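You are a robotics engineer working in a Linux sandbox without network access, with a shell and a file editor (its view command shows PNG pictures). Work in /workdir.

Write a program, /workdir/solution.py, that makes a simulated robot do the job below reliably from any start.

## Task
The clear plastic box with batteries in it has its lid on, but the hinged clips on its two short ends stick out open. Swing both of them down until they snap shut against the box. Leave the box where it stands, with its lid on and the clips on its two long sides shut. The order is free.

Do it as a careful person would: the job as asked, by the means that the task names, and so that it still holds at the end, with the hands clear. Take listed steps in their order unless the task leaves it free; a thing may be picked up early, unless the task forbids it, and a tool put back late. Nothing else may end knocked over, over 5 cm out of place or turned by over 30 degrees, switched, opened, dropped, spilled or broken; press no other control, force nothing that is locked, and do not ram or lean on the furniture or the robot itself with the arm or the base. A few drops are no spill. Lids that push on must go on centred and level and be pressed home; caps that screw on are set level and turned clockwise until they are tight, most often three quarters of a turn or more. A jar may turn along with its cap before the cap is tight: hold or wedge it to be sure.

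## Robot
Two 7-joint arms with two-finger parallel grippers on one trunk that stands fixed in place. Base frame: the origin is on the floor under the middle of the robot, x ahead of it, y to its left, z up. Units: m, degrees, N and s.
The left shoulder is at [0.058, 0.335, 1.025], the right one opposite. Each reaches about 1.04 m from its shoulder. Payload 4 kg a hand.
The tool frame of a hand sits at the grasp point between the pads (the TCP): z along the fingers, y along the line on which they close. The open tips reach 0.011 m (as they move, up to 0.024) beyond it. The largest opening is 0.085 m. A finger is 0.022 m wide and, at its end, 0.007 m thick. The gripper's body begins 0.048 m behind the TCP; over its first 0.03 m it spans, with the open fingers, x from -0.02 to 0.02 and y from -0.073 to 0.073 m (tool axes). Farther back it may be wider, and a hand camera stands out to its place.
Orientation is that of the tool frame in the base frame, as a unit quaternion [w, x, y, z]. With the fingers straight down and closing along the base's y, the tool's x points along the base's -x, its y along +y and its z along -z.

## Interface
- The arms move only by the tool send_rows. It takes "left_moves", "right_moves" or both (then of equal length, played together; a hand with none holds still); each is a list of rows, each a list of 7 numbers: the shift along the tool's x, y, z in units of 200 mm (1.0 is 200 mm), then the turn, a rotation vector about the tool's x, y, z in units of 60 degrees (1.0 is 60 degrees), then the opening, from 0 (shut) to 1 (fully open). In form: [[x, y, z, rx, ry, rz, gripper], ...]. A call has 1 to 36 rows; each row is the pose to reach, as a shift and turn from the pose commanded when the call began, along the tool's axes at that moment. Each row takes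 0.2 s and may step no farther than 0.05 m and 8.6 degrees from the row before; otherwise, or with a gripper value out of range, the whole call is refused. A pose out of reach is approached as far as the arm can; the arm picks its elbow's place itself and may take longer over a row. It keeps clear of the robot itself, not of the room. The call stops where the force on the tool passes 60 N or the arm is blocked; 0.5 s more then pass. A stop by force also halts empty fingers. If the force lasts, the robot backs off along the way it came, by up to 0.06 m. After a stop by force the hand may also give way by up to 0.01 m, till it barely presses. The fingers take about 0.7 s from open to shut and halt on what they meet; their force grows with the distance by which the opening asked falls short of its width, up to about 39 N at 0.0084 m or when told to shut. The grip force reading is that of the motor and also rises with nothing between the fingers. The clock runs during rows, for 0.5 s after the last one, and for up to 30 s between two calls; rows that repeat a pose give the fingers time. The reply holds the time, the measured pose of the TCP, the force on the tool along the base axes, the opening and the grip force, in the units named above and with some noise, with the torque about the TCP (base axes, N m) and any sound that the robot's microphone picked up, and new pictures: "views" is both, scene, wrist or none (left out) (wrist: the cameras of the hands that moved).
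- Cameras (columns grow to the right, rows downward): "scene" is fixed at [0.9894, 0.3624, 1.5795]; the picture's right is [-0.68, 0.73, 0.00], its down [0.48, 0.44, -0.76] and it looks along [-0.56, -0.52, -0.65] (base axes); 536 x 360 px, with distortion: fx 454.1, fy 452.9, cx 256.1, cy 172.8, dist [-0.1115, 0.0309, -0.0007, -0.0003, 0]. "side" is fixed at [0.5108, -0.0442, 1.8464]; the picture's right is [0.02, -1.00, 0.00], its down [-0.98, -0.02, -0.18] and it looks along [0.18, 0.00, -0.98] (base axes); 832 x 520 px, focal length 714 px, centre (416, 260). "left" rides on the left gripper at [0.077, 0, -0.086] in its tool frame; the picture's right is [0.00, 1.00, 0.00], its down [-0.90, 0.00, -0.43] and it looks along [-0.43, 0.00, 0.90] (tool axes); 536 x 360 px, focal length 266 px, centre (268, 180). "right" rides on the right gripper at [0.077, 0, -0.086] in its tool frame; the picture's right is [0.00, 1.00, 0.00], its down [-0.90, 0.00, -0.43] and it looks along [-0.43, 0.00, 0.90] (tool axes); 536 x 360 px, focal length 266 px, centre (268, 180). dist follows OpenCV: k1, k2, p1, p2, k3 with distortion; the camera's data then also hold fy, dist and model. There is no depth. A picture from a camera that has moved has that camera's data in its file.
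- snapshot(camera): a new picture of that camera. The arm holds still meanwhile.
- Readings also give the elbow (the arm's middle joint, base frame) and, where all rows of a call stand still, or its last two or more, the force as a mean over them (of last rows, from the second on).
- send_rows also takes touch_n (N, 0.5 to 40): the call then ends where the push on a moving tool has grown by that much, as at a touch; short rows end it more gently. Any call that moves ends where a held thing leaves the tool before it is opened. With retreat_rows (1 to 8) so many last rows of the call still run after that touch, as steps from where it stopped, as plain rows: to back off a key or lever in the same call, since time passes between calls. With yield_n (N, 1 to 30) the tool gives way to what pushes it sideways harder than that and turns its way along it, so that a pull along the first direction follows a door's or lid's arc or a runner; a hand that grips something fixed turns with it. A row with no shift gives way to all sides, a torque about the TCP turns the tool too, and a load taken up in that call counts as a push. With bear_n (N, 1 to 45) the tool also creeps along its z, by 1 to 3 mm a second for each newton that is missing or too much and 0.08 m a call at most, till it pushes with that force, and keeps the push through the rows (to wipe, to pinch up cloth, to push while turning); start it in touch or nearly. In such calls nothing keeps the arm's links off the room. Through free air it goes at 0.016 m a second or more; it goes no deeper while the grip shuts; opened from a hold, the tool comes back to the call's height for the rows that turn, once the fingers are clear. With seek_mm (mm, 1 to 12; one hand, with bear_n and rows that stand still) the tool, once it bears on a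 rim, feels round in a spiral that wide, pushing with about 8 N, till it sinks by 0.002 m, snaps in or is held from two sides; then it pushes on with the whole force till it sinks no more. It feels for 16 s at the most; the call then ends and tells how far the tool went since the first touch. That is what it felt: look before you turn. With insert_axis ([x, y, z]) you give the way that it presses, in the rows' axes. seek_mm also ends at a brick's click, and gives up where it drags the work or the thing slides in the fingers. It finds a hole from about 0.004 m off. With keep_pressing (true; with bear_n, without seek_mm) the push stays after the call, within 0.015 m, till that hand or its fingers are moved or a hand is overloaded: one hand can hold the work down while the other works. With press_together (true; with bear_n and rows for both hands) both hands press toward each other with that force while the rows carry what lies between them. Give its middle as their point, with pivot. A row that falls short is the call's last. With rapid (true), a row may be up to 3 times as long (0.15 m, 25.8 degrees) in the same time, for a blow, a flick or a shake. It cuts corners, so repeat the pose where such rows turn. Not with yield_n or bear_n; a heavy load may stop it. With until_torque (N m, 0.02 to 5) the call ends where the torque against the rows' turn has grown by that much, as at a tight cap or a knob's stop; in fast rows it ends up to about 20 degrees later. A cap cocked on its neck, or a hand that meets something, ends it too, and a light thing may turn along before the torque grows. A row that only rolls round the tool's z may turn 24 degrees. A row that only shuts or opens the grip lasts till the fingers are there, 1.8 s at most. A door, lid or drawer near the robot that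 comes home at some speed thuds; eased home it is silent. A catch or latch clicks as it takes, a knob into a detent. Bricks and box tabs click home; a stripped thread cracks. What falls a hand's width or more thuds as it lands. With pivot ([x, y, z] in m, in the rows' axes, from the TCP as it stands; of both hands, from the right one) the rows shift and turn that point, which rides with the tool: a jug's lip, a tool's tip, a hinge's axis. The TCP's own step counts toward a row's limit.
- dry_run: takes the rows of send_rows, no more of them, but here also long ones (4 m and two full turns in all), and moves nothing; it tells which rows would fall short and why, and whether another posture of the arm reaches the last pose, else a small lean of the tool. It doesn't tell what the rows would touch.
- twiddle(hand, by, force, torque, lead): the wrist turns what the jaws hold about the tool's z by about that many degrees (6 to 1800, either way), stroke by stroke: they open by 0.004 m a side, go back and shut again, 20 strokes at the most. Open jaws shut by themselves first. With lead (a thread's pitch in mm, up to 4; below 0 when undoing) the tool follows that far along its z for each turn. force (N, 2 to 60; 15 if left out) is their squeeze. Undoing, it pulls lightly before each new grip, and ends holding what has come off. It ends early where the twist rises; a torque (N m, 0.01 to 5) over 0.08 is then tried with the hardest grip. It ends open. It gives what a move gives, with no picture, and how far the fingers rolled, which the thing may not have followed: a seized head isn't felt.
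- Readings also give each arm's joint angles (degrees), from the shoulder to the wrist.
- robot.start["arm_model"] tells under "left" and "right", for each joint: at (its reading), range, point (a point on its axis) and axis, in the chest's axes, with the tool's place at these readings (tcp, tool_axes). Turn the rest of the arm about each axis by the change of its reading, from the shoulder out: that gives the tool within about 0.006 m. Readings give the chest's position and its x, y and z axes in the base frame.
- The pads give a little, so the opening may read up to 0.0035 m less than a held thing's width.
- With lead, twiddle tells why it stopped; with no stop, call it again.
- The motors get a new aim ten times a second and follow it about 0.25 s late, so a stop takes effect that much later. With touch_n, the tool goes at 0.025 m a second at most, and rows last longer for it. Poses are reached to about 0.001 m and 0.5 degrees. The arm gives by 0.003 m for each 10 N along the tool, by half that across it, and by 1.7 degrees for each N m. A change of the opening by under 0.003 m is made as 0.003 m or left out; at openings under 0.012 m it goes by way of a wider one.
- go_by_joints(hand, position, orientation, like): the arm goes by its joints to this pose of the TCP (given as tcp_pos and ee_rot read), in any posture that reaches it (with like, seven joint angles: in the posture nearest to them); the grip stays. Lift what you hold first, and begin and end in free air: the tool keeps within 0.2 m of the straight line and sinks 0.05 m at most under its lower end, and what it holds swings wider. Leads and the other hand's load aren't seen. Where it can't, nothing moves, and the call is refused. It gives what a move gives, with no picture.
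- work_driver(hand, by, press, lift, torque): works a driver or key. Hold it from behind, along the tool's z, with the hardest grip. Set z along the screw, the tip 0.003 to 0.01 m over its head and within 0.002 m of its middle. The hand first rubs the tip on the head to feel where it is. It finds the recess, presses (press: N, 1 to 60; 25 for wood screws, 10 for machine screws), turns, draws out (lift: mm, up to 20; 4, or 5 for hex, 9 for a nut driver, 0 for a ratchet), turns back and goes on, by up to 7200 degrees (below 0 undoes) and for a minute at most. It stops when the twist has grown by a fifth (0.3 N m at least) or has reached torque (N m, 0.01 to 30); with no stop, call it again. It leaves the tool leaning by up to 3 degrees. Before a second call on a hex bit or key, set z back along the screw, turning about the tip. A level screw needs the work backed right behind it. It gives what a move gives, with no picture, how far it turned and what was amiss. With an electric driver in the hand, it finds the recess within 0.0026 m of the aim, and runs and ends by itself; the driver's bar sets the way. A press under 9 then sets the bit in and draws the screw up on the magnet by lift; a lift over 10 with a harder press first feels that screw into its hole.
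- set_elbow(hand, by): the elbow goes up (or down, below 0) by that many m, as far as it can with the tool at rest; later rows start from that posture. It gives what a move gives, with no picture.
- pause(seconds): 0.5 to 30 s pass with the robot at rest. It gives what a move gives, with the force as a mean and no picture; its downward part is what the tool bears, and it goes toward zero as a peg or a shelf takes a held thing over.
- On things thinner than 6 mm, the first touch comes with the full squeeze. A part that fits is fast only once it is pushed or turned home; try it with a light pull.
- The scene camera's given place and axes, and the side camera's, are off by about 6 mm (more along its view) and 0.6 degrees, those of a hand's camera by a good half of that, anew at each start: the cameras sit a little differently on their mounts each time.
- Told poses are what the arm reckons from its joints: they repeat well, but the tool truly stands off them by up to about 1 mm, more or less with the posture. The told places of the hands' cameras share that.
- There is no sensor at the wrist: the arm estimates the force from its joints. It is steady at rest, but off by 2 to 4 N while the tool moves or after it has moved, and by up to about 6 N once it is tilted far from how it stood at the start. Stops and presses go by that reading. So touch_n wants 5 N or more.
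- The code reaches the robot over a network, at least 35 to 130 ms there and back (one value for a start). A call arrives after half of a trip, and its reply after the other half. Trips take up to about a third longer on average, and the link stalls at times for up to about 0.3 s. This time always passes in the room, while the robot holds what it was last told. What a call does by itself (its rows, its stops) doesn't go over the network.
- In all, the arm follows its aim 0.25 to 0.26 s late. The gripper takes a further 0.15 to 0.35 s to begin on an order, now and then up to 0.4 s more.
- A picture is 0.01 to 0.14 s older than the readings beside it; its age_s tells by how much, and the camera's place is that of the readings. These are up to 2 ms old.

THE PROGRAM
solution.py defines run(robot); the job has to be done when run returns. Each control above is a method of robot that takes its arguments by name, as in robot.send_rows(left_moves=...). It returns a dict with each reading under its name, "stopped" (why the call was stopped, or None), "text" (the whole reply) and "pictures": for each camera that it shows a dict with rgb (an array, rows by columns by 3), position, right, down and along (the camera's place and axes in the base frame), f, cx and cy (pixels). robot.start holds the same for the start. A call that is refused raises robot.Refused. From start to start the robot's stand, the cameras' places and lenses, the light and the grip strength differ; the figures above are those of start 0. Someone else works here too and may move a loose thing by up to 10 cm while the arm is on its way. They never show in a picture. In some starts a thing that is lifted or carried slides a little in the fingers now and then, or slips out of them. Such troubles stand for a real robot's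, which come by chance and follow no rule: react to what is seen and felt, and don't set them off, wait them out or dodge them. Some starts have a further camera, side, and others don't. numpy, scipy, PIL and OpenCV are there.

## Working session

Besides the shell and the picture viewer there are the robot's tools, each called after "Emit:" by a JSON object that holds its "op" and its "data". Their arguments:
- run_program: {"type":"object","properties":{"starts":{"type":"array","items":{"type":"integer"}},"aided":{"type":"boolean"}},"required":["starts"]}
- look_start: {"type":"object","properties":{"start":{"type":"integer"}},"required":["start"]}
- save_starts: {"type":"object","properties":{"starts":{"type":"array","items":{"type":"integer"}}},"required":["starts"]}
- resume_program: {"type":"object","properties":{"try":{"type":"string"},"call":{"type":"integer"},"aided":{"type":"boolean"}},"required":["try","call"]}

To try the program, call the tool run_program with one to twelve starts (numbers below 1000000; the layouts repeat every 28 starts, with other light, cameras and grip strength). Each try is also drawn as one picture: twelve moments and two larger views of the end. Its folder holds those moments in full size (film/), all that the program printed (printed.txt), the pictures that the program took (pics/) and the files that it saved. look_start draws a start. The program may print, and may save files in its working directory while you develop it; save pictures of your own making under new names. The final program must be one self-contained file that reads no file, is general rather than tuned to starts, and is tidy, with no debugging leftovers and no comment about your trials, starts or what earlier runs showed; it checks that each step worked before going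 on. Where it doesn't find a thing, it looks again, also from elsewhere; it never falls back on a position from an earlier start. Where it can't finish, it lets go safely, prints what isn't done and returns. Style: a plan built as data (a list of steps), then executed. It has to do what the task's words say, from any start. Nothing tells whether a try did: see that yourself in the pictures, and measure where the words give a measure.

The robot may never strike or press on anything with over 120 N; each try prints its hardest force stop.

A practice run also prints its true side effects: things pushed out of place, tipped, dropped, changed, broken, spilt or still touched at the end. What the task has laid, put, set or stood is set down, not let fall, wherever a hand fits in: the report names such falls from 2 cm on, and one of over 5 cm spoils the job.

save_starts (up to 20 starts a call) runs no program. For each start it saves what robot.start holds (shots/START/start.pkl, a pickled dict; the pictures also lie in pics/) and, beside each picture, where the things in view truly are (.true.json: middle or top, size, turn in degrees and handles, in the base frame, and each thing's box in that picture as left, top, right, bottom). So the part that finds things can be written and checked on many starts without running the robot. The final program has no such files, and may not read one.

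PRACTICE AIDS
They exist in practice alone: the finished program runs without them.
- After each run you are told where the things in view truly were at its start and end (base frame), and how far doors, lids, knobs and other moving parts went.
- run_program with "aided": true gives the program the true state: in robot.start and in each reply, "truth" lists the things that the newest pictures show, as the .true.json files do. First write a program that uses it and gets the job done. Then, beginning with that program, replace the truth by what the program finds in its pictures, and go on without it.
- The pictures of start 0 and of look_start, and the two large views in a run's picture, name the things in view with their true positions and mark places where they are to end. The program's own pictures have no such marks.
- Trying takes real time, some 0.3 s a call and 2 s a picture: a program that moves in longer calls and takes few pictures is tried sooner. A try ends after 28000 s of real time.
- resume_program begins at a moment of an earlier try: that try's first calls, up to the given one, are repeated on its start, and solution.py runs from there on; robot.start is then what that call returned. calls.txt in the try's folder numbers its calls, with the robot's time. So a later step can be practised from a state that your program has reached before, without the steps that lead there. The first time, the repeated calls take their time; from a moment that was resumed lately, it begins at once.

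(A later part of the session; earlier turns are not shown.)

View /workdir/pics/m_scene_0.png

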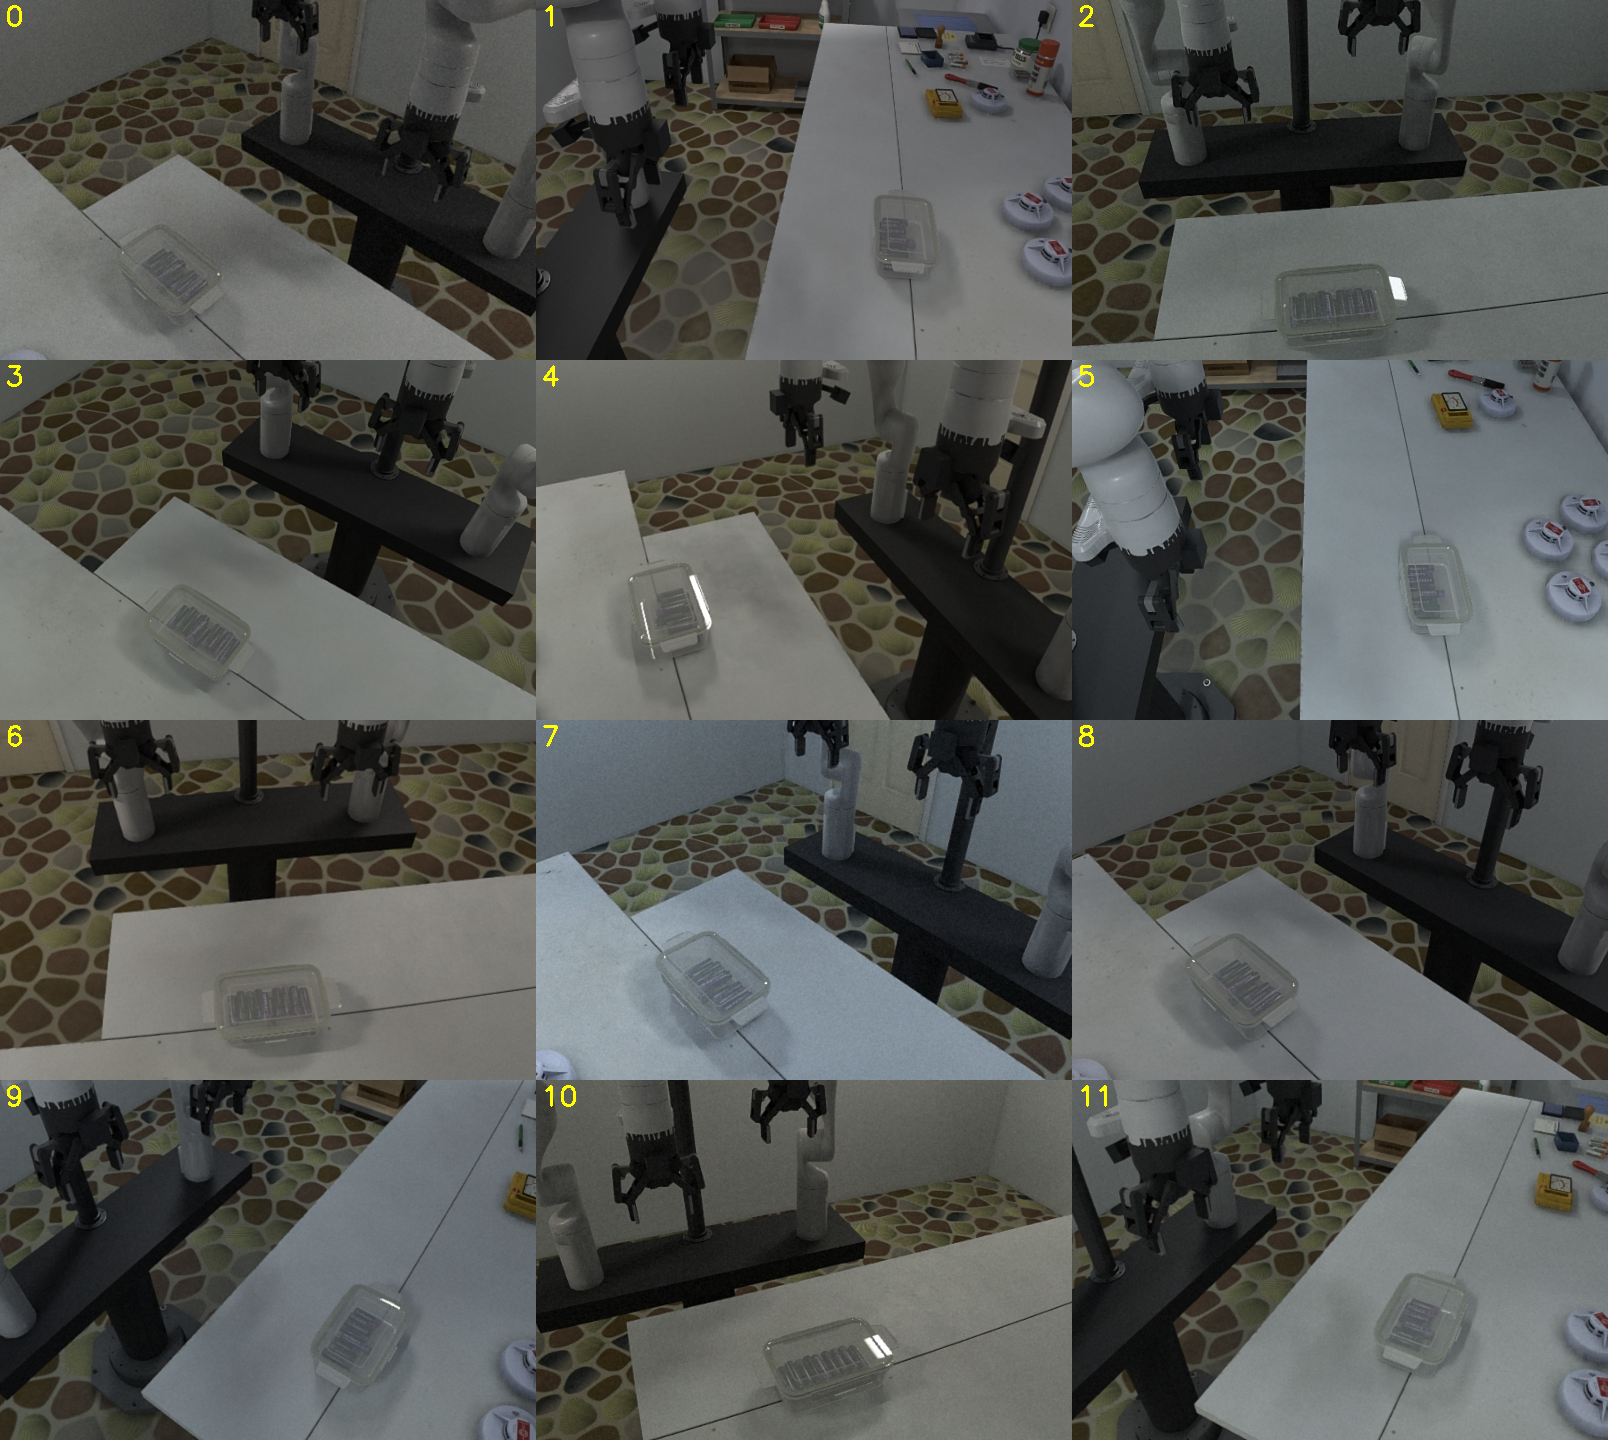

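View /workdir/pics/m_side_0.png

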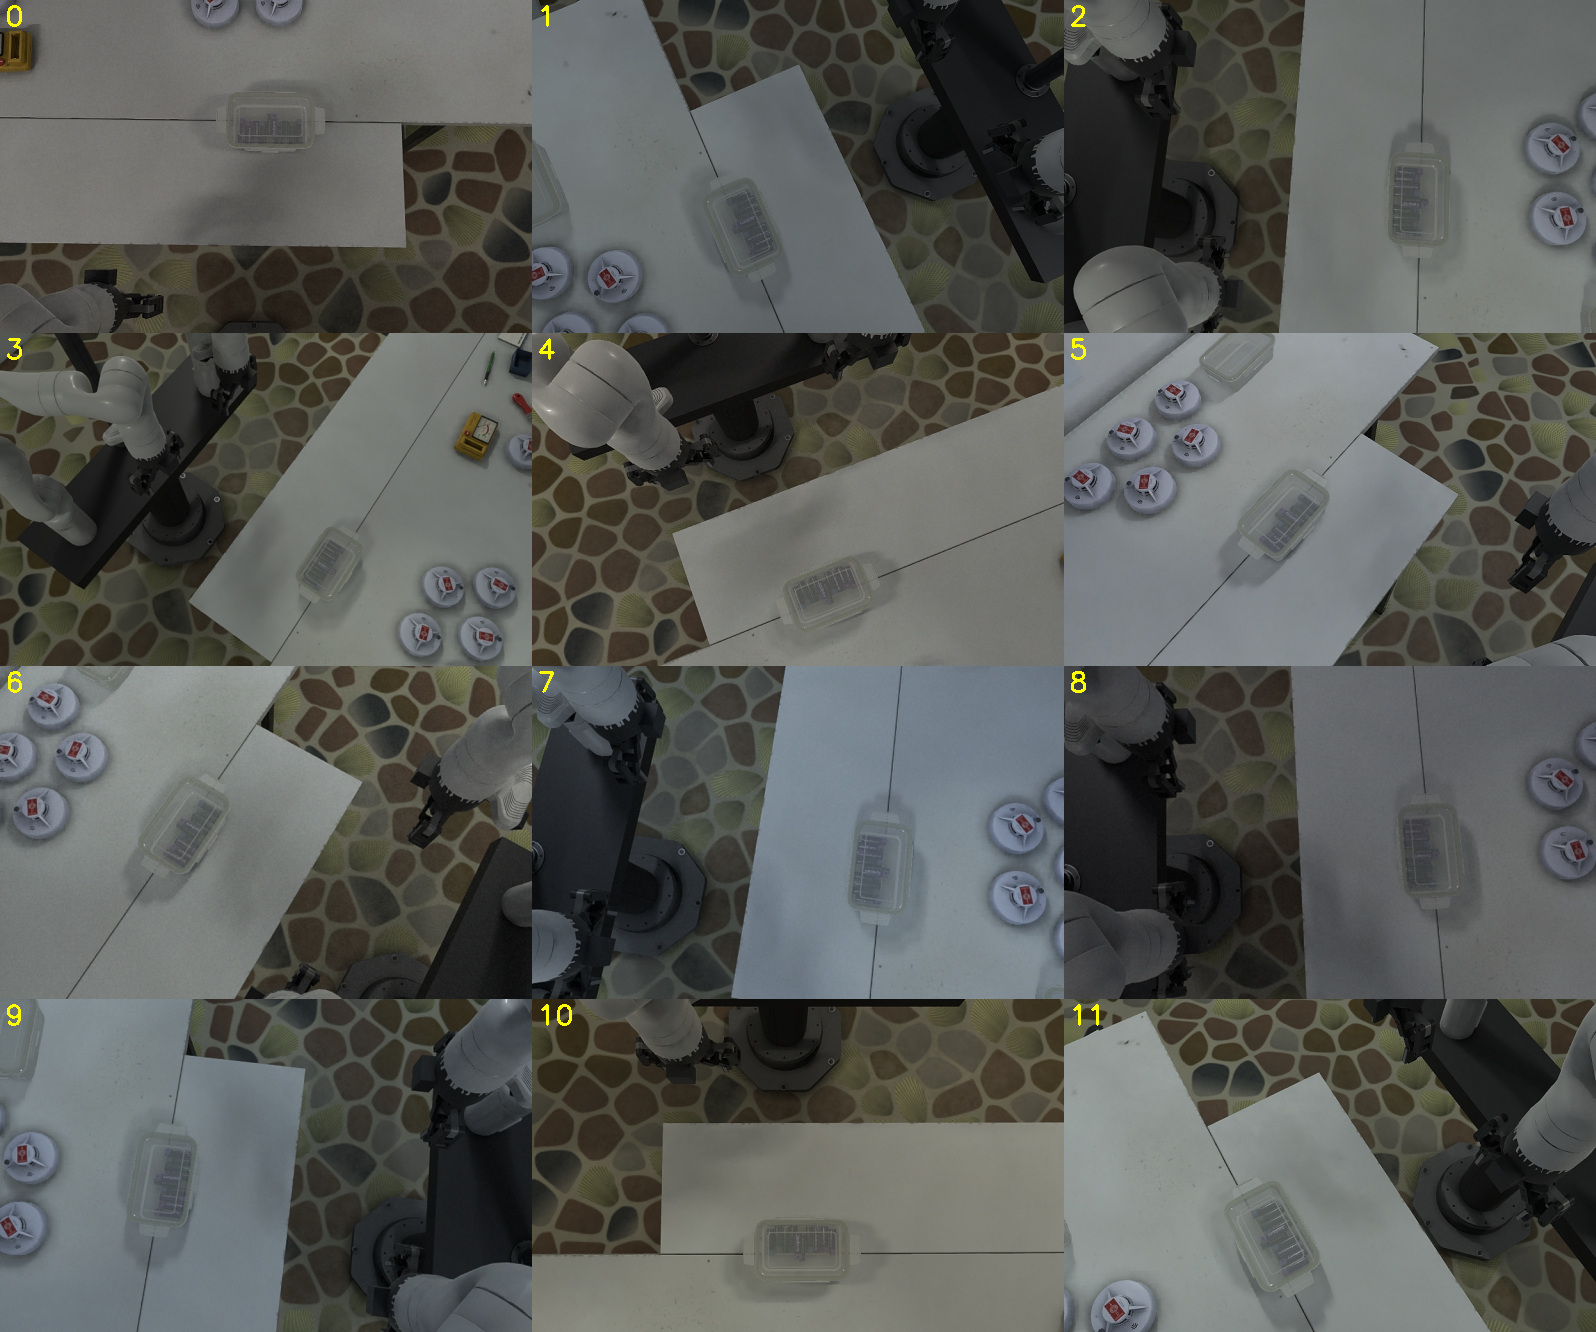

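```bash
cd /workdir; cat > base.py <<'E'
import numpy as np, pickle
from scipy.spatial.transform import Rotation as Rot
DOWN=np.array([[-1.,0,0],[0,1,0],[0,0,-1]])
def rx(d): return Rot.from_euler('x',d,degrees=True).as_matrix()
def ry(d): return Rot.from_euler('y',d,degrees=True).as_matrix()
def rz(d): return Rot.from_euler('z',d,degrees=True).as_matrix()
class A:
    def __init__(s,robot):
        s.r=robot; s.last=robot.start; s.n=0; s.grip={'left':1,'right':1}
    def pose(s,h):
        q=s.last[h+'_ee_rot']; return np.array(s.last[h+'_tcp_pos']),Rot.from_quat([*q[1:],q[0]]).as_matrix()
    def move(s,goals,step=0.04,hold=0,**kw):
        rel={};n=1
        for h,(p,R) in goals.items():
            p0,R0=s.pose(h); d=R0.T@(np.array(p)-p0); w=Rot.from_matrix(R0.T@R).as_rotvec(degrees=True)
            rel[h]=d,w; n=max(n,int(np.ceil(np.linalg.norm(d)/step)),int(np.ceil(np.linalg.norm(w)/8)))
        n=min(n,36-hold)
        a={h+'_moves':[[*map(float,d*min(k,n)/n/.2),*map(float,w*min(k,n)/n/60),s.grip[h]] for k in range(1,n+1+hold)] for h,(d,w) in rel.items()}
        kw.setdefault('views','none')
        s.last=s.r.send_rows(**a,**kw)
        return s.last
    def show(s,tag):
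        L=s.last
        print(tag,L['time'],L['stopped'],*[(h,L[h+'_tcp_pos'],L[h+'_wrist_force']) for h in('left','right')],[l for l in L['text'].split('\n') if 'sound' in l.lower() or 'click' in l.lower()])
    def save(s,name,d=None):
        pickle.dump(d or s.last,open(name+'.pkl','wb'))
E
cat > exp1.py <<'E'
def run(robot):
    a=A(robot)
    T={t['name']:t for t in robot.start['truth']}
    c=(np.array(T['new battery box left clip']['pivot'])+np.array(T['new battery box right clip']['pivot']))/2
    print(c)
    a.grip={'left':0,'right':0}
    RL=rx(-25)@DOWN; RR=rx(25)@DOWN
    print(RL[:,2])
    a.move({'left':(c+[-.02,.13,.13],RL),'right':(c+[-.02,-.13,.13],RR)},views='both'); print(a.last['text']); a.save('v1')
    print(a.last.keys())
    a.move({'left':(c+[0,.115,.04],RL),'right':(c+[0,-.115,.04],RR)},views='both'); print(a.last['text']); a.save('v2')
    for y,z in [(.115,.02),(.115,.01),(.115,0.0),(.112,-.005),(.108,-.005),(.106,-.005),(.104,-.005),(.102,-.005),(.100,-.005),(.098,-.005),(.096,-.005),(.094,-.005)]:
        a.move({'left':(c+[0,y,z],RL),'right':(c+[0,-y,z],RR)},hold=2,views='wrist'); a.show((y,z))
        print([(t['name'][16:],t.get('now'),t['centre']) for t in a.last['truth'] if 'box' in t['name']])
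        if abs(a.last['left_wrist_force'][1])>30: break
    print(a.last['text'])
    a.move({'left':(c+[0,.13,0],RL),'right':(c+[0,-.13,0],RR)},views='both'); a.save('v3')
    a.move({'left':(c+[-.02,.13,.13],RL),'right':(c+[-.02,-.13,.13],RR)},views='both'); a.save('v4')
E
cat base.py exp1.py > solution.py
```

```text
(no output)
```

Emit:
{"op": "run_program", "data": {"starts": [0], "aided": true}}

```text
start 0: the program ran to its end; ended at 24 s after 16 calls; force stops 0; side effects: none; picture: runs/003_start0/film.png
truly, at the start (base frame, m): new battery box left clip middle [0.75, 0.046, 0.988], turned to 80.0 degrees (shut 0.0, open 95.0); new battery box right clip middle [0.75, -0.147, 0.988], turned to 80.0 degrees (shut 0.0, open 95.0); new battery box front clip middle [0.693, -0.05, 0.979], turned to -0.0 degrees (shut 0.0, open 95.0); new battery middle [0.741, 0.009, 0.945], turned 0.0 degrees; new battery middle [0.735, -0.006, 0.945], turned 0.0 degrees; new battery middle [0.734, -0.021, 0.945], turned 180.0 degrees; new battery middle [0.735, -0.035, 0.945], turned 0.0 degrees; new battery box lid middle [0.75, -0.05, 0.987], turned -90.0 degrees; new battery middle [0.734, -0.065, 0.945], turned 0.0 degrees; new battery box middle [0.75, -0.05, 0.961], turned -90.0 degrees; new battery middle [0.747, -0.058, 0.957], turned 0.0 degrees; new battery middle [0.751, -0.05, 0.945], turned 0.0 degrees; new battery middle [0.735, -0.08, 0.945], turned 180.0 degrees; new battery middle [0.734, -0.094, 0.945], turned 0.0 degrees
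truly, at the end (base frame, m): new battery box left clip middle [0.749, 0.037, 0.979], turned to -0.0 degrees (shut 0.0, open 95.0); new battery box right clip middle [0.748, -0.136, 0.979], turned to -0.0 degrees (shut 0.0, open 95.0); new battery middle [0.739, 0.011, 0.945], turned 0.0 degrees; new battery middle [0.734, -0.004, 0.945], turned 0.0 degrees; new battery middle [0.738, -0.113, 0.945], turned -1.0 degrees; new battery middle [0.733, -0.018, 0.945], turned 180.0 degrees; new battery middle [0.732, -0.099, 0.945], turned -1.0 degrees; new battery middle [0.734, -0.033, 0.945], turned 0.0 degrees; new battery box lid middle [0.748, -0.05, 0.987], turned -90.0 degrees; new battery middle [0.733, -0.083, 0.945], turned 180.0 degrees; new battery box middle [0.748, -0.05, 0.961], turned -90.0 degrees; new battery middle [0.75, -0.05, 0.945], turned 0.0 degrees; new battery box front clip middle [0.691, -0.049, 0.979], turned to -0.0 degrees (shut 0.0, open 95.0); new battery middle [0.745, -0.057, 0.957], turned 0.0 degrees; new battery middle [0.733, -0.064, 0.945], turned 0.0 degrees; new battery box back clip middle [0.805, -0.05, 0.979], turned to -0.0 degrees (shut 0.0, open 95.0)
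truly, parts that move: new battery box left clip turns from 0 (shut) to 95 (open) degrees: 80 at the start, 0 to 80 on the way, -0 at the end; new battery box right clip turns from 0 (shut) to 95 (open) degrees: 80 at the start, 0 to 80 on the way, -0 at the end; new battery box front clip turns from 0 (shut) to 95 (open) degrees: -0 at the start, -0 to -0 on the way, -0 at the end; new battery box back clip turns from 0 (shut) to 95 (open) degrees: -0 at the start, -0 to -0 on the way, -0 at the end
('right', [0.7504, -0.1533, 0.9848], [-0.4, -6.1, 4.8]) []
[('left clip', -0.0, [0.75, 0.039, 0.979]), ('right clip', -0.0, [0.75, -0.135, 0.979]), ('lid', None, [0.75, -0.048, 0.987]), ('', None, [0.75, -0.048, 0.961]), ('front clip', -0.0, [0.693, -0.048, 0.979]), ('back clip', -0.0, [0.807, -0.048, 0.979])]
(0.098, -0.005) 19.3 None ('left', [0.7457, 0.0579, 0.9852], [-2.0, 6.7, 1.7]) ('right', [0.7505, -0.1522, 0.9849], [-0.5, -11.2, 6.0]) []
[('left clip', -0.0, [0.75, 0.04, 0.979]), ('right clip', -0.0, [0.75, -0.134, 0.979]), ('lid', None, [0.75, -0.047, 0.987]), ('', None, [0.75, -0.047, 0.961]), ('front clip', -0.0, [0.694, -0.047, 0.979]), ('back clip', -0.0, [0.807, -0.047, 0.979])]
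(0.096, -0.005) 20.1 None ('left', [0.746, 0.0584, 0.9855], [-2.5, 10.3, 2.1]) ('right', [0.7505, -0.1516, 0.9847], [-0.4, -16.3, 7.0]) []
[('left clip', -0.0, [0.751, 0.041, 0.979]), ('right clip', -0.0, [0.751, -0.133, 0.979]), ('lid', None, [0.751, -0.046, 0.987]), ('', None, [0.751, -0.046, 0.961]), ('front clip', -0.0, [0.694, -0.046, 0.979]), ('back clip', -0.0, [0.807, -0.046, 0.979])]
(0.094, -0.005) 20.9 None ('left', [0.7474, 0.0602, 0.9855], [-2.2, 16.4, 2.9]) ('right', [0.7514, -0.1494, 0.9846], [0.4, -21.1, 8.1]) []
[('left clip', -0.0, [0.752, 0.042, 0.979]), ('right clip', -0.0, [0.751, -0.131, 0.979]), ('lid', None, [0.752, -0.044, 0.987]), ('', None, [0.752, -0.044, 0.961]), ('front clip', -0.0, [0.695, -0.044, 0.979]), ('back clip', -0.0, [0.808, -0.045, 0.979])]
time: 20.9
left_tcp_pos: [0.7474, 0.0602, 0.9855]
left_ee_rot: [0.01, -0.006, 0.976, -0.216]
left_wrist_force: [-2.2, 16.4, 2.9]
left_moment: [0.3, -0.17, -0.09]
left_grip_width: 0.0
left_finger_force: 29.8
left_joint angles: [11.5, 71.4, -50.2, 1.0, 25.5, 100.0, 161.1]
left_elbow: [0.451, 0.2591, 1.1638]
left hand out of reach, approached as far as the arm can: row 1 (row 1: joint 4 at its end (1 is at the shoulder); short by 0.012 m and 1.0 degrees)
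right_tcp_pos: [0.7514, -0.1494, 0.9846]
right_ee_rot: [0.002, 0.003, 0.977, 0.215]
right_wrist_force: [0.4, -21.1, 8.1]
right_moment: [-0.07, 0.19, 0.08]
right_grip_width: 0.0
right_finger_force: 30.1
right_joint angles: [5.1, 66.2, 11.8, 10.5, -36.2, 100.6, 171.4]
right_elbow: [0.444, -0.301, 1.193]
left joints allow a turn about the tool's z of: [10.0, -330.0]
right joints allow a turn about the tool's z of: [340.0, 0.0]
chest position: [-0.0003, -0.0001, 1.0248]
chest axes: [[1.0, 0.0, 0.0003], [0.0, 1.0, 0.0001], [-0.0003, -0.0001, 1.0]]
```

```bash
cd /workdir; ls -R runs/003_start0 | head -80; cat runs/003_start0/printed.txt | cut -c1-330 | head -90; cat runs/003_start0/calls.txt | cut -c1-200
```

```text
runs/003_start0:
calls.txt
film
film.png
pics
printed.txt
solution.py
v1.pkl
v2.pkl
v3.pkl
v4.pkl

runs/003_start0/film:
00_0s.png
01_3s.png
02_3s.png
03_7s.png
04_12s.png
05_12s.png
06_18s.png
07_18s.png
08_22s.png
09_24s.png
10_24s.png
11_24s.png

runs/003_start0/pics:
000_left.json
000_left.png
000_right.json
000_right.png
000_scene.json
000_scene.png
000_side.json
000_side.png
001_left.json
001_left.png
001_right.json
001_right.png
001_scene.json
001_scene.png
002_left.json
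002_left.png
002_right.json
002_right.png
002_scene.json
002_scene.png
003_left.json
003_left.png
003_right.json
003_right.png
004_left.json
004_left.png
004_right.json
004_right.png
006_left.json
006_left.png
006_right.json
006_right.png
007_left.json
007_left.png
007_right.json
007_right.png
008_left.json
008_left.png
008_right.json
008_right.png
009_left.json
009_left.png
009_right.json
009_right.png
010_left.json
010_left.png
010_right.json
010_right.png
011_left.json
011_left.png
011_right.json
011_right.png
013_left.json
[ 0.75   -0.0505  0.989 ]
[ 0.         -0.42261826 -0.90630779]
time: 3.4
left_tcp_pos: [0.678, 0.0967, 1.1153]
left_ee_rot: [0.001, -0.001, 0.983, -0.181]
left_wrist_force: [-0.8, -0.9, -1.6]
left_moment: [0.31, -0.27, 0.18]
left_grip_width: 0.0
left_finger_force: 29.6
left_joint angles: [11.1, 59.3, -47.6, 1.1, 24.8, 113.5, 157.7]
left_elbow: [0.4141, 0.268, 1.244]
left hand out of reach, approached as far as the arm can: row 9 (row 9: joint 4 at its end (1 is at the shoulder); short by 0.022 m and 2.0 degrees)
right_tcp_pos: [0.6831, -0.179, 1.128]
right_ee_rot: [0.002, 0.0, 0.981, 0.193]
right_wrist_force: [-0.3, 1.3, 0.7]
right_moment: [-0.07, 0.05, 0.29]
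right_grip_width: 0.0
right_finger_force: 30.1
right_joint angles: [3.1, 56.7, 3.1, 3.0, -28.0, 116.7, 165.1]
right_elbow: [0.4109, -0.317, 1.2558]
right hand out of reach, approached as far as the arm can: row 9 (row 9: joint 4, 6 at its end (1 is at the shoulder); short by 0.008 m and 0.0 degrees)
left joints allow a turn about the tool's z of: [20.0, -330.0]
right joints allow a turn about the tool's z of: [340.0, -10.0]
chest position: [0.0, 0.0, 1.0248]
chest axes: [[1.0, 0.0, 0.0], [0.0, 1.0, 0.0], [0.0, 0.0, 1.0]]
dict_keys(['stopped', 'text', 'time', 'left_tcp_pos', 'left_ee_rot', 'left_wrist_force', 'left_moment', 'left_grip_width', 'left_finger_force', 'left_joint angles', 'left_elbow', 'left hand out of reach, approached as far as the arm can', 'right_tcp_pos', 'right_ee_rot', 'right_wrist_force', 'right_moment', 'right_grip_width', '
time: 7.0
left_tcp_pos: [0.6895, 0.0914, 1.0991]
left_ee_rot: [0.004, 0.001, 0.982, -0.189]
left_wrist_force: [-0.7, 0.9, -1.0]
left_moment: [0.13, -0.18, 0.12]
left_grip_width: 0.0
left_finger_force: 29.2
left_joint angles: [10.6, 60.7, -48.1, 2.2, 24.4, 111.0, 158.1]
left_elbow: [0.42, 0.2701, 1.2349]
left hand out of reach, approached as far as the arm can: row 1 (row 1: joint 4 at its end (1 is at the shoulder); short by 0.009 m and 0.0 degrees)
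right_tcp_pos: [0.699, -0.1759, 1.1025]
right_ee_rot: [0.001, 0.0, 0.98, 0.2]
right_wrist_force: [1.5, -0.2, 1.3]
right_moment: [0.05, 0.59, 0.22]
right_grip_width: 0.0
right_finger_force: 29.9
right_joint angles: [2.8, 59.9, -2.0, 1.4, -23.5, 115.0, 165.4]
right_elbow: [0.4241, -0.317, 1.2359]
left joints allow a turn about the tool's z of: [10.0, -330.0]
right joints allow a turn about the tool's z of: [0.0, 0.0]
chest position: [0.0, 0.0, 1.0248]
chest axes: [[1.0, 0.0, 0.0], [0.0, 1.0, 0.0], [0.0, 0.0, 1.0]]
(0.115, 0.02) 8.5 None ('left', [0.708, 0.0832, 1.0683], [-0.4, 1.3, -1.8]) ('right', [0.7318, -0.1675, 1.0403], [-1.2, 0.0, 1.8]) []
[('left clip', 80.0, [0.75, 0.046, 0.988]), ('right clip', 80.0, [0.75, -0.147, 0.988]), ('lid', None, [0.75, -0.05, 0.987]), ('front clip', -0.0, [0.693, -0.05, 0.979]), ('', None, [0.75, -0.05, 0.961]), ('back clip', -0.0, [0.807, -0.05, 0.979])]
(0.115, 0.01) 12.3 None ('left', [0.7248, 0.0748, 1.0367], [-1.1, 0.1, -2.3]) ('right', [0.7437, -0.1674, 1.0134], [-0.2, 1.2, 0.6]) []
[('left clip', 80.0, [0.75, 0.046, 0.988]), ('right clip', 80.0, [0.75, -0.147, 0.988]), ('lid', None, [0.75, -0.05, 0.987]), ('', None, [0.75, -0.05, 0.961]), ('front clip', -0.0, [0.693, -0.05, 0.979]), ('back clip', -0.0, [0.807, -0.05, 0.979])]
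(0.115, 0.0) 13.4 None ('left', [0.7351, 0.0698, 1.012], [0.4, 0.6, 0.6]) ('right', [0.7506, -0.1655, 0.9889], [0.9, 0.0, 0.8]) []
[('left clip', 80.0, [0.75, 0.046, 0.988]), ('right clip', 30.5, [0.75, -0.142, 0.981]), ('lid', None, [0.75, -0.05, 0.987]), ('', None, [0.75, -0.05, 0.961]), ('back clip', -0.0, [0.807, -0.05, 0.979]), ('front clip', -0.0, [0.693, -0.05, 0.979])]
(0.112, -0.005) 14.3 None ('left', [0.7387, 0.0671, 1.0016], [-1.6, 2.4, -0.6]) ('right', [0.7498, -0.1623, 0.985], [0.8, -1.4, 2.4]) ['heard: click']
[('left clip', 47.8, [0.75, 0.044, 0.983]), ('right clip', 0.0, [0.75, -0.137, 0.979]), ('lid', None, [0.75, -0.05, 0.987]), ('', None, [0.75, -0.05, 0.961]), ('front clip', -0.0, [0.693, -0.05, 0.979]), ('back clip', -0.0, [0.807, -0.05, 0.979])]
(0.108, -0.005) 15.1 None ('left', [0.743, 0.063, 0.9917], [-1.2, 1.0, -1.0]) ('right', [0.7504, -0.1587, 0.983], [0.7, -1.8, -0.3]) []
[('left clip', 25.3, [0.75, 0.041, 0.98]), ('right clip', 0.0, [0.75, -0.137, 0.979]), ('lid', None, [0.75, -0.05, 0.987]), ('', None, [0.75, -0.05, 0.961]), ('back clip', -0.0, [0.807, -0.05, 0.979]), ('front clip', -0.0, [0.693, -0.05, 0.979])]
(0.106, -0.005) 15.9 None ('left', [0.7441, 0.0592, 0.9869], [-2.2, 1.2, -1.5]) ('right', [0.7504, -0.1571, 0.9844], [0.1, -0.4, 0.5]) ['heard: click']
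[('left clip', 0.0, [0.75, 0.037, 0.979]), ('right clip', -0.0, [0.75, -0.137, 0.979]), ('lid', None, [0.75, -0.05, 0.987]), ('', None, [0.75, -0.05, 0.961]), ('back clip', -0.0, [0.807, -0.05, 0.979]), ('front clip', -0.0, [0.693, -0.05, 0.979])]
(0.104, -0.005) 16.8 None ('left', [0.7443, 0.0586, 0.9861], [-0.5, 0.5, -0.8]) ('right', [0.7501, -0.1542, 0.9846], [-0.5, -1.4, 2.9]) []
[('left clip', 0.0, [0.75, 0.038, 0.979]), ('right clip', -0.0, [0.75, -0.135, 0.979]), ('lid', None, [0.75, -0.049, 0.987]), ('', None, [0.75, -0.049, 0.961]), ('front clip', -0.0, [0.693, -0.049, 0.979]), ('back clip', -0.0, [0.806, -0.049, 0.979])]
(0.102, -0.005) 17.6 None ('left', [0.7452, 0.0571, 0.9849], [-0.7, -0.2, -0.1]) ('right', [0.7502, -0.1536, 0.9851], [1.2, -2.5, 3.5]) []
[('left clip', -0.0, [0.75, 0.039, 0.979]), ('right clip', -0.0, [0.75, -0.135, 0.979]), ('lid', None, [0.75, -0.048, 0.987]), ('', None, [0.75, -0.048, 0.961]), ('front clip', -0.0, [0.693, -0.048, 0.979]), ('back clip', -0.0, [0.806, -0.048, 0.979])]
(0.1, -0.005) 18.5 None ('left', [0.7452, 0.0572, 0.9851], [-0.6, 2.6, 1.2]) ('right', [0.7504, -0.1533, 0.9848], [-0.4, -6.1, 4.8]) []
[('left clip', -0.0, [0.75, 0.039, 0.979]), ('right clip', -0.0, [0.75, -0.135, 0.979]), ('lid', None, [0.75, -0.048, 0.987]), ('', None, [0.75, -0.048, 0.961]), ('front clip', -0.0, [0.693, -0.048, 0.979]), ('back clip', -0.0, [0.807, -0.048, 0.979])]
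(0.098, -0.005) 19.3 None ('left', [0.7457, 0.0579, 0.9852], [-2.0, 6.7, 1.7]) ('right', [0.7505, -0.1522, 0.9849], [-0.5, -11.2, 6.0]) []
[('left clip', -0.0, [0.75, 0.04, 0.979]), ('right clip', -0.0, [0.75, -0.134, 0.979]), ('lid', None, [0.75, -0.047, 0.987]), ('', None, [0.75, -0.047, 0.961]), ('front clip', -0.0, [0.694, -0.047, 0.979]), ('back clip', -0.0, [0.807, -0.047, 0.979])]
(0.096, -0.005) 20.1 None ('left', [0.746, 0.0584, 0.9855], [-2.5, 10.3, 2.1]) ('right', [0.7505, -0.1516, 0.9847], [-0.4, -16.3, 7.0]) []
[('left clip', -0.0, [0.751, 0.041, 0.979]), ('right clip', -0.0, [0.751, -0.133, 0.979]), ('lid', None, [0.751, -0.046, 0.987]), ('', None, [0.751, -0.046, 0.961]), ('front clip', -0.0, [0.694, -0.046, 0.979]), ('back clip', -0.0, [0.807, -0.046, 0.979])]
(0.094, -0.005) 20.9 None ('left', [0.7474, 0.0602, 0.9855], [-2.2, 16.4, 2.9]) ('right', [0.7514, -0.1494, 0.9846], [0.4, -21.1, 8.1]) []
[('left clip', -0.0, [0.752, 0.042, 0.979]), ('right clip', -0.0, [0.751, -0.131, 0.979]), ('lid', None, [0.752, -0.044, 0.987]), ('', None, [0.752, -0.044, 0.961]), ('front clip', -0.0, [0.695, -0.044, 0.979]), ('back clip', -0.0, [0.808, -0.045, 0.979])]
time: 20.9
left_tcp_pos: [0.7474, 0.0602, 0.9855]
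left_ee_rot: [0.01, -0.006, 0.976, -0.216]
left_wrist_force: [-2.2, 16.4, 2.9]
left_moment: [0.3, -0.17, -0.09]
left_grip_width: 0.0
left_finger_force: 29.8
left_joint angles: [11.5, 71.4, -50.2, 1.0, 25.5, 100.0, 161.1]
left_elbow: [0.451, 0.2591, 1.1638]
left hand out of reach, approached as far as the arm can: row 1 (row 1: joint 4 at its end (1 is at the shoulder); short by 0.012 m and 1.0 degrees)
right_tcp_pos: [0.7514, -0.1494, 0.9846]
right_ee_rot: [0.002, 0.003, 0.977, 0.215]
right_wrist_force: [0.4, -21.1, 8.1]
right_moment: [-0.07, 0.19, 0.08]
right_grip_width: 0.0
right_finger_force: 30.1
right_joint angles: [5.1, 66.2, 11.8, 10.5, -36.2, 100.6, 171.4]
right_elbow: [0.444, -0.301, 1.193]
1 3.4 s send_rows
2 7.0 s send_rows
3 8.5 s send_rows
4 12.3 s send_rows
5 13.4 s send_rows
6 14.3 s send_rows
7 15.1 s send_rows
8 15.9 s send_rows
9 16.8 s send_rows
10 17.6 s send_rows
11 18.5 s send_rows
12 19.3 s send_rows
13 20.1 s send_rows
14 20.9 s send_rows
15 21.9 s send_rows
16 23.8 s send_rows
```

View /workdir/runs/003_start0/film.png

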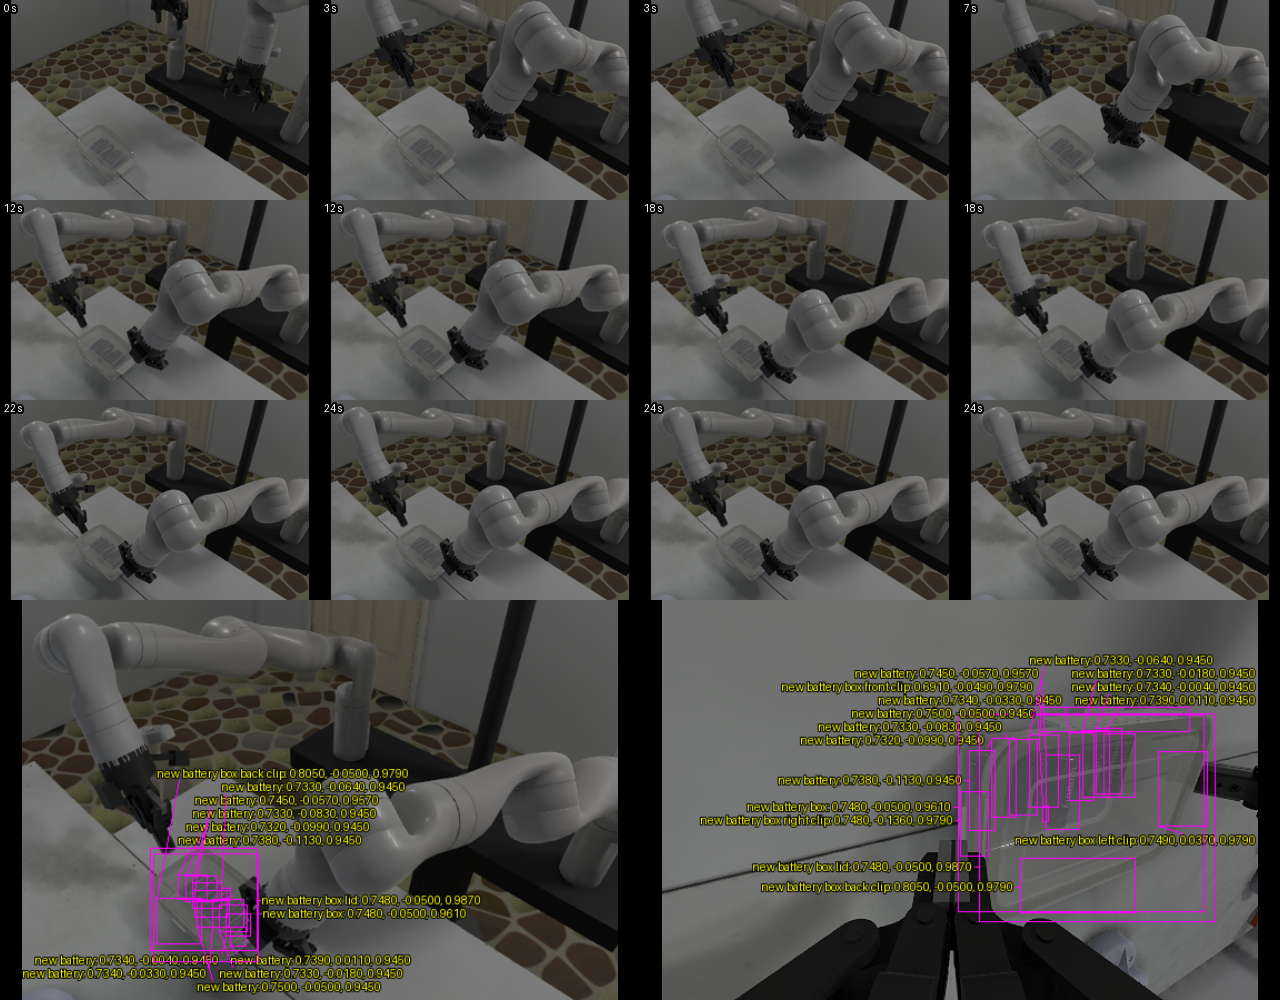

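```bash
cd /workdir; cat > exp2.py <<'E'
UP=rz(180)@DOWN
def ori(side,pitch,lean): return rx(-side*lean)@ry(-pitch)@UP
def run(robot):
    a=A(robot)
    T={t['name']:t for t in robot.start['truth']}
    c=(np.array(T['new battery box left clip']['pivot'])+np.array(T['new battery box right clip']['pivot']))/2
    a.grip={'left':1,'right':1}
    # roll
    rows=lambda s:[[0,0,0,0,0,s*k*22.5/60,1] for k in range(1,9)]
    print(robot.start['text'][-300:])
    a.last=robot.send_rows(left_moves=rows(-1),right_moves=rows(1),views='none'); print(a.last['text'])
    def both(dx,dy,dz,pitch,lean,**kw):
        r=a.move({'left':(c+[dx,dy,dz],ori(1,pitch,lean)),'right':(c+[dx,-dy,dz],ori(-1,pitch,lean))},**kw)
        print([l for l in r['text'].split('\n') if 'reach' in l or 'joint a' in l])
        return r
    both(-.12,.13,.16,45,15,views='both'); a.save('v1')
    a.grip={'left':0,'right':0}
    both(-.06,.13,.10,45,15,views='both'); a.save('v2')
    both(-.015,.115,.05,45,15,views='both'); a.save('v3')
    for y,z in [(.107,.025),(.107,.02),(.107,.015),(.107,.01),(.107,.005),(.107,0.0),(.107,-.005),(.105,-.005),(.103,-.005),(.101,-.005),(.099,-.005),(.097,-.005),(.095,-.005),(.093,-.005)]:
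        both(-.015,y,z,45,15,hold=2,views='wrist'); a.show((y,z))
        print([(t['name'][16:],t.get('now'),t['centre']) for t in a.last['truth'] if 't clip' in t['name']])
        if abs(a.last['left_wrist_force'][1])>15: break
    both(-.015,.115,-.005,45,15,views='both'); a.save('v4')
    both(-.015,.115,.05,45,15,views='both'); a.save('v5')
    both(-.06,.13,.10,45,15,views='both'); a.save('v6')
E
cat base.py exp2.py > solution.py
```

```text
(no output)
```

Emit:
{"op": "run_program", "data": {"starts": [0], "aided": true}}

```text
start 0: the program ran to its end; ended at 28 s after 19 calls; force stops 0; side effects: new cell was pushed out of place; picture: runs/004_start0/film.png
truly, at the start (base frame, m): new battery box left clip middle [0.75, 0.046, 0.988], turned to 80.0 degrees (shut 0.0, open 95.0); new battery box right clip middle [0.75, -0.147, 0.988], turned to 80.0 degrees (shut 0.0, open 95.0); new battery box front clip middle [0.693, -0.05, 0.979], turned to -0.0 degrees (shut 0.0, open 95.0); new battery middle [0.741, 0.009, 0.945], turned 0.0 degrees; new battery middle [0.735, -0.006, 0.945], turned 0.0 degrees; new battery middle [0.734, -0.021, 0.945], turned 180.0 degrees; new battery middle [0.735, -0.035, 0.945], turned 0.0 degrees; new battery box lid middle [0.75, -0.05, 0.987], turned -90.0 degrees; new battery middle [0.734, -0.065, 0.945], turned 0.0 degrees; new battery box middle [0.75, -0.05, 0.961], turned -90.0 degrees; new battery middle [0.747, -0.058, 0.957], turned 0.0 degrees; new battery middle [0.751, -0.05, 0.945], turned 0.0 degrees; new battery middle [0.735, -0.08, 0.945], turned 180.0 degrees; new battery middle [0.734, -0.094, 0.945], turned 0.0 degrees
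truly, at the end (base frame, m): new battery box left clip middle [0.738, 0.038, 0.979], turned to 0.0 degrees (shut 0.0, open 95.0); new battery box right clip middle [0.739, -0.136, 0.979], turned to 0.0 degrees (shut 0.0, open 95.0); new battery middle [0.728, 0.014, 0.945], turned 3.0 degrees; new battery middle [0.728, -0.107, 0.945], turned 0.0 degrees; new battery box front clip middle [0.682, -0.049, 0.979], turned to 0.0 degrees (shut 0.0, open 95.0); new battery box lid middle [0.739, -0.049, 0.987], turned -90.0 degrees; new battery middle [0.722, 0.0, 0.945], turned 2.0 degrees; new battery middle [0.722, -0.093, 0.945], turned 0.0 degrees; new battery middle [0.722, -0.014, 0.945], turned -178.0 degrees; new battery middle [0.724, -0.079, 0.945], turned 180.0 degrees; new battery middle [0.723, -0.028, 0.945], turned 2.0 degrees; new battery middle [0.722, -0.065, 0.945], turned 0.0 degrees; new battery middle [0.735, -0.054, 0.953], turned 1.0 degrees; new battery box middle [0.739, -0.049, 0.961], turned -90.0 degrees; new battery middle [0.739, -0.042, 0.945], turned 2.0 degrees; new battery box back clip middle [0.795, -0.048, 0.979], turned to 0.0 degrees (shut 0.0, open 95.0)
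truly, parts that move: new battery box left clip turns from 0 (shut) to 95 (open) degrees: 80 at the start, 0 to 80 on the way, 0 at the end; new battery box right clip turns from 0 (shut) to 95 (open) degrees: 80 at the start, 0 to 80 on the way, 0 at the end; new battery box front clip turns from 0 (shut) to 95 (open) degrees: -0 at the start, -0 to -0 on the way, 0 at the end; new battery box back clip turns from 0 (shut) to 95 (open) degrees: -0 at the start, -0 to -0 on the way, 0 at the end
 -0.0, [0.75, -0.137, 0.979]), ('front clip', -0.0, [0.693, -0.051, 0.979])]
['left_joint angles: [50.9, 40.2, 42.7, 89.2, -60.8, 18.7, 18.1]', 'right_joint angles: [16.2, 31.4, 2.9, 95.5, -13.0, 6.4, -8.5]']
(0.105, -0.005) 20.4 None ('left', [0.7353, 0.0553, 0.9842], [1.4, 0.8, 1.4]) ('right', [0.7354, -0.1569, 0.9834], [0.0, -2.1, -1.2]) []
[('left clip', -0.0, [0.75, 0.037, 0.979]), ('right clip', -0.0, [0.751, -0.137, 0.979]), ('front clip', -0.0, [0.694, -0.05, 0.979])]
['left_joint angles: [50.9, 40.1, 42.6, 89.2, -60.6, 18.7, 18.3]', 'right_joint angles: [17.1, 31.4, 3.9, 95.4, -13.0, 6.6, -8.9]']
(0.103, -0.005) 21.6 None ('left', [0.7353, 0.0553, 0.9843], [1.4, 3.0, 0.6]) ('right', [0.7355, -0.1567, 0.9835], [0.5, -4.4, -2.1]) []
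[('left clip', -0.0, [0.75, 0.037, 0.979]), ('right clip', -0.0, [0.751, -0.137, 0.979]), ('front clip', -0.0, [0.694, -0.05, 0.979])]
['left_joint angles: [51.2, 40.5, 43.3, 88.7, -60.0, 19.3, 17.3]', 'right_joint angles: [16.1, 31.5, 2.8, 95.2, -13.0, 6.7, -8.5]']
(0.101, -0.005) 22.8 None ('left', [0.7365, 0.0555, 0.9845], [-0.2, 8.6, 0.7]) ('right', [0.7357, -0.1562, 0.9837], [1.6, -9.3, -2.3]) []
[('left clip', -0.0, [0.751, 0.037, 0.979]), ('right clip', -0.0, [0.751, -0.136, 0.979]), ('front clip', -0.0, [0.694, -0.05, 0.979])]
['left_joint angles: [51.4, 40.6, 43.5, 88.8, -60.0, 19.0, 17.0]', 'right_joint angles: [17.5, 31.5, 4.3, 95.3, -13.1, 6.8, -9.2]']
(0.099, -0.005) 24.1 None ('left', [0.7368, 0.0553, 0.9845], [1.2, 14.7, 0.8]) ('right', [0.7357, -0.156, 0.9838], [1.2, -14.1, -1.7]) []
[('left clip', -0.0, [0.751, 0.037, 0.979]), ('right clip', -0.0, [0.751, -0.137, 0.979]), ('front clip', -0.0, [0.694, -0.05, 0.979])]
['left_joint angles: [51.4, 40.6, 43.6, 88.6, -59.7, 19.2, 16.7]', 'right_joint angles: [17.3, 31.5, 4.1, 95.4, -13.0, 6.3, -9.1]']
(0.097, -0.005) 25.2 None ('left', [0.737, 0.0553, 0.9845], [0.5, 22.4, 0.7]) ('right', [0.736, -0.1559, 0.9838], [0.4, -22.3, -1.6]) []
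[('left clip', -0.0, [0.751, 0.037, 0.979]), ('right clip', -0.0, [0.751, -0.136, 0.979]), ('front clip', -0.0, [0.695, -0.05, 0.979])]
['left_joint angles: [48.7, 39.0, 39.6, 89.8, -61.6, 17.8, 20.8]', 'right_joint angles: [13.7, 31.3, 0.0, 95.7, -12.8, 6.2, -7.2]']
['left_joint angles: [54.6, 37.9, 50.7, 85.7, -55.6, 27.6, 12.7]', 'right_joint angles: [16.1, 27.2, 3.5, 91.2, -11.9, 15.1, -8.9]']
['left_joint angles: [62.1, 30.0, 58.1, 89.6, -47.5, 30.8, 7.6]', 'right_joint angles: [18.2, 18.1, 6.6, 94.9, -10.0, 20.0, -11.3]']
```

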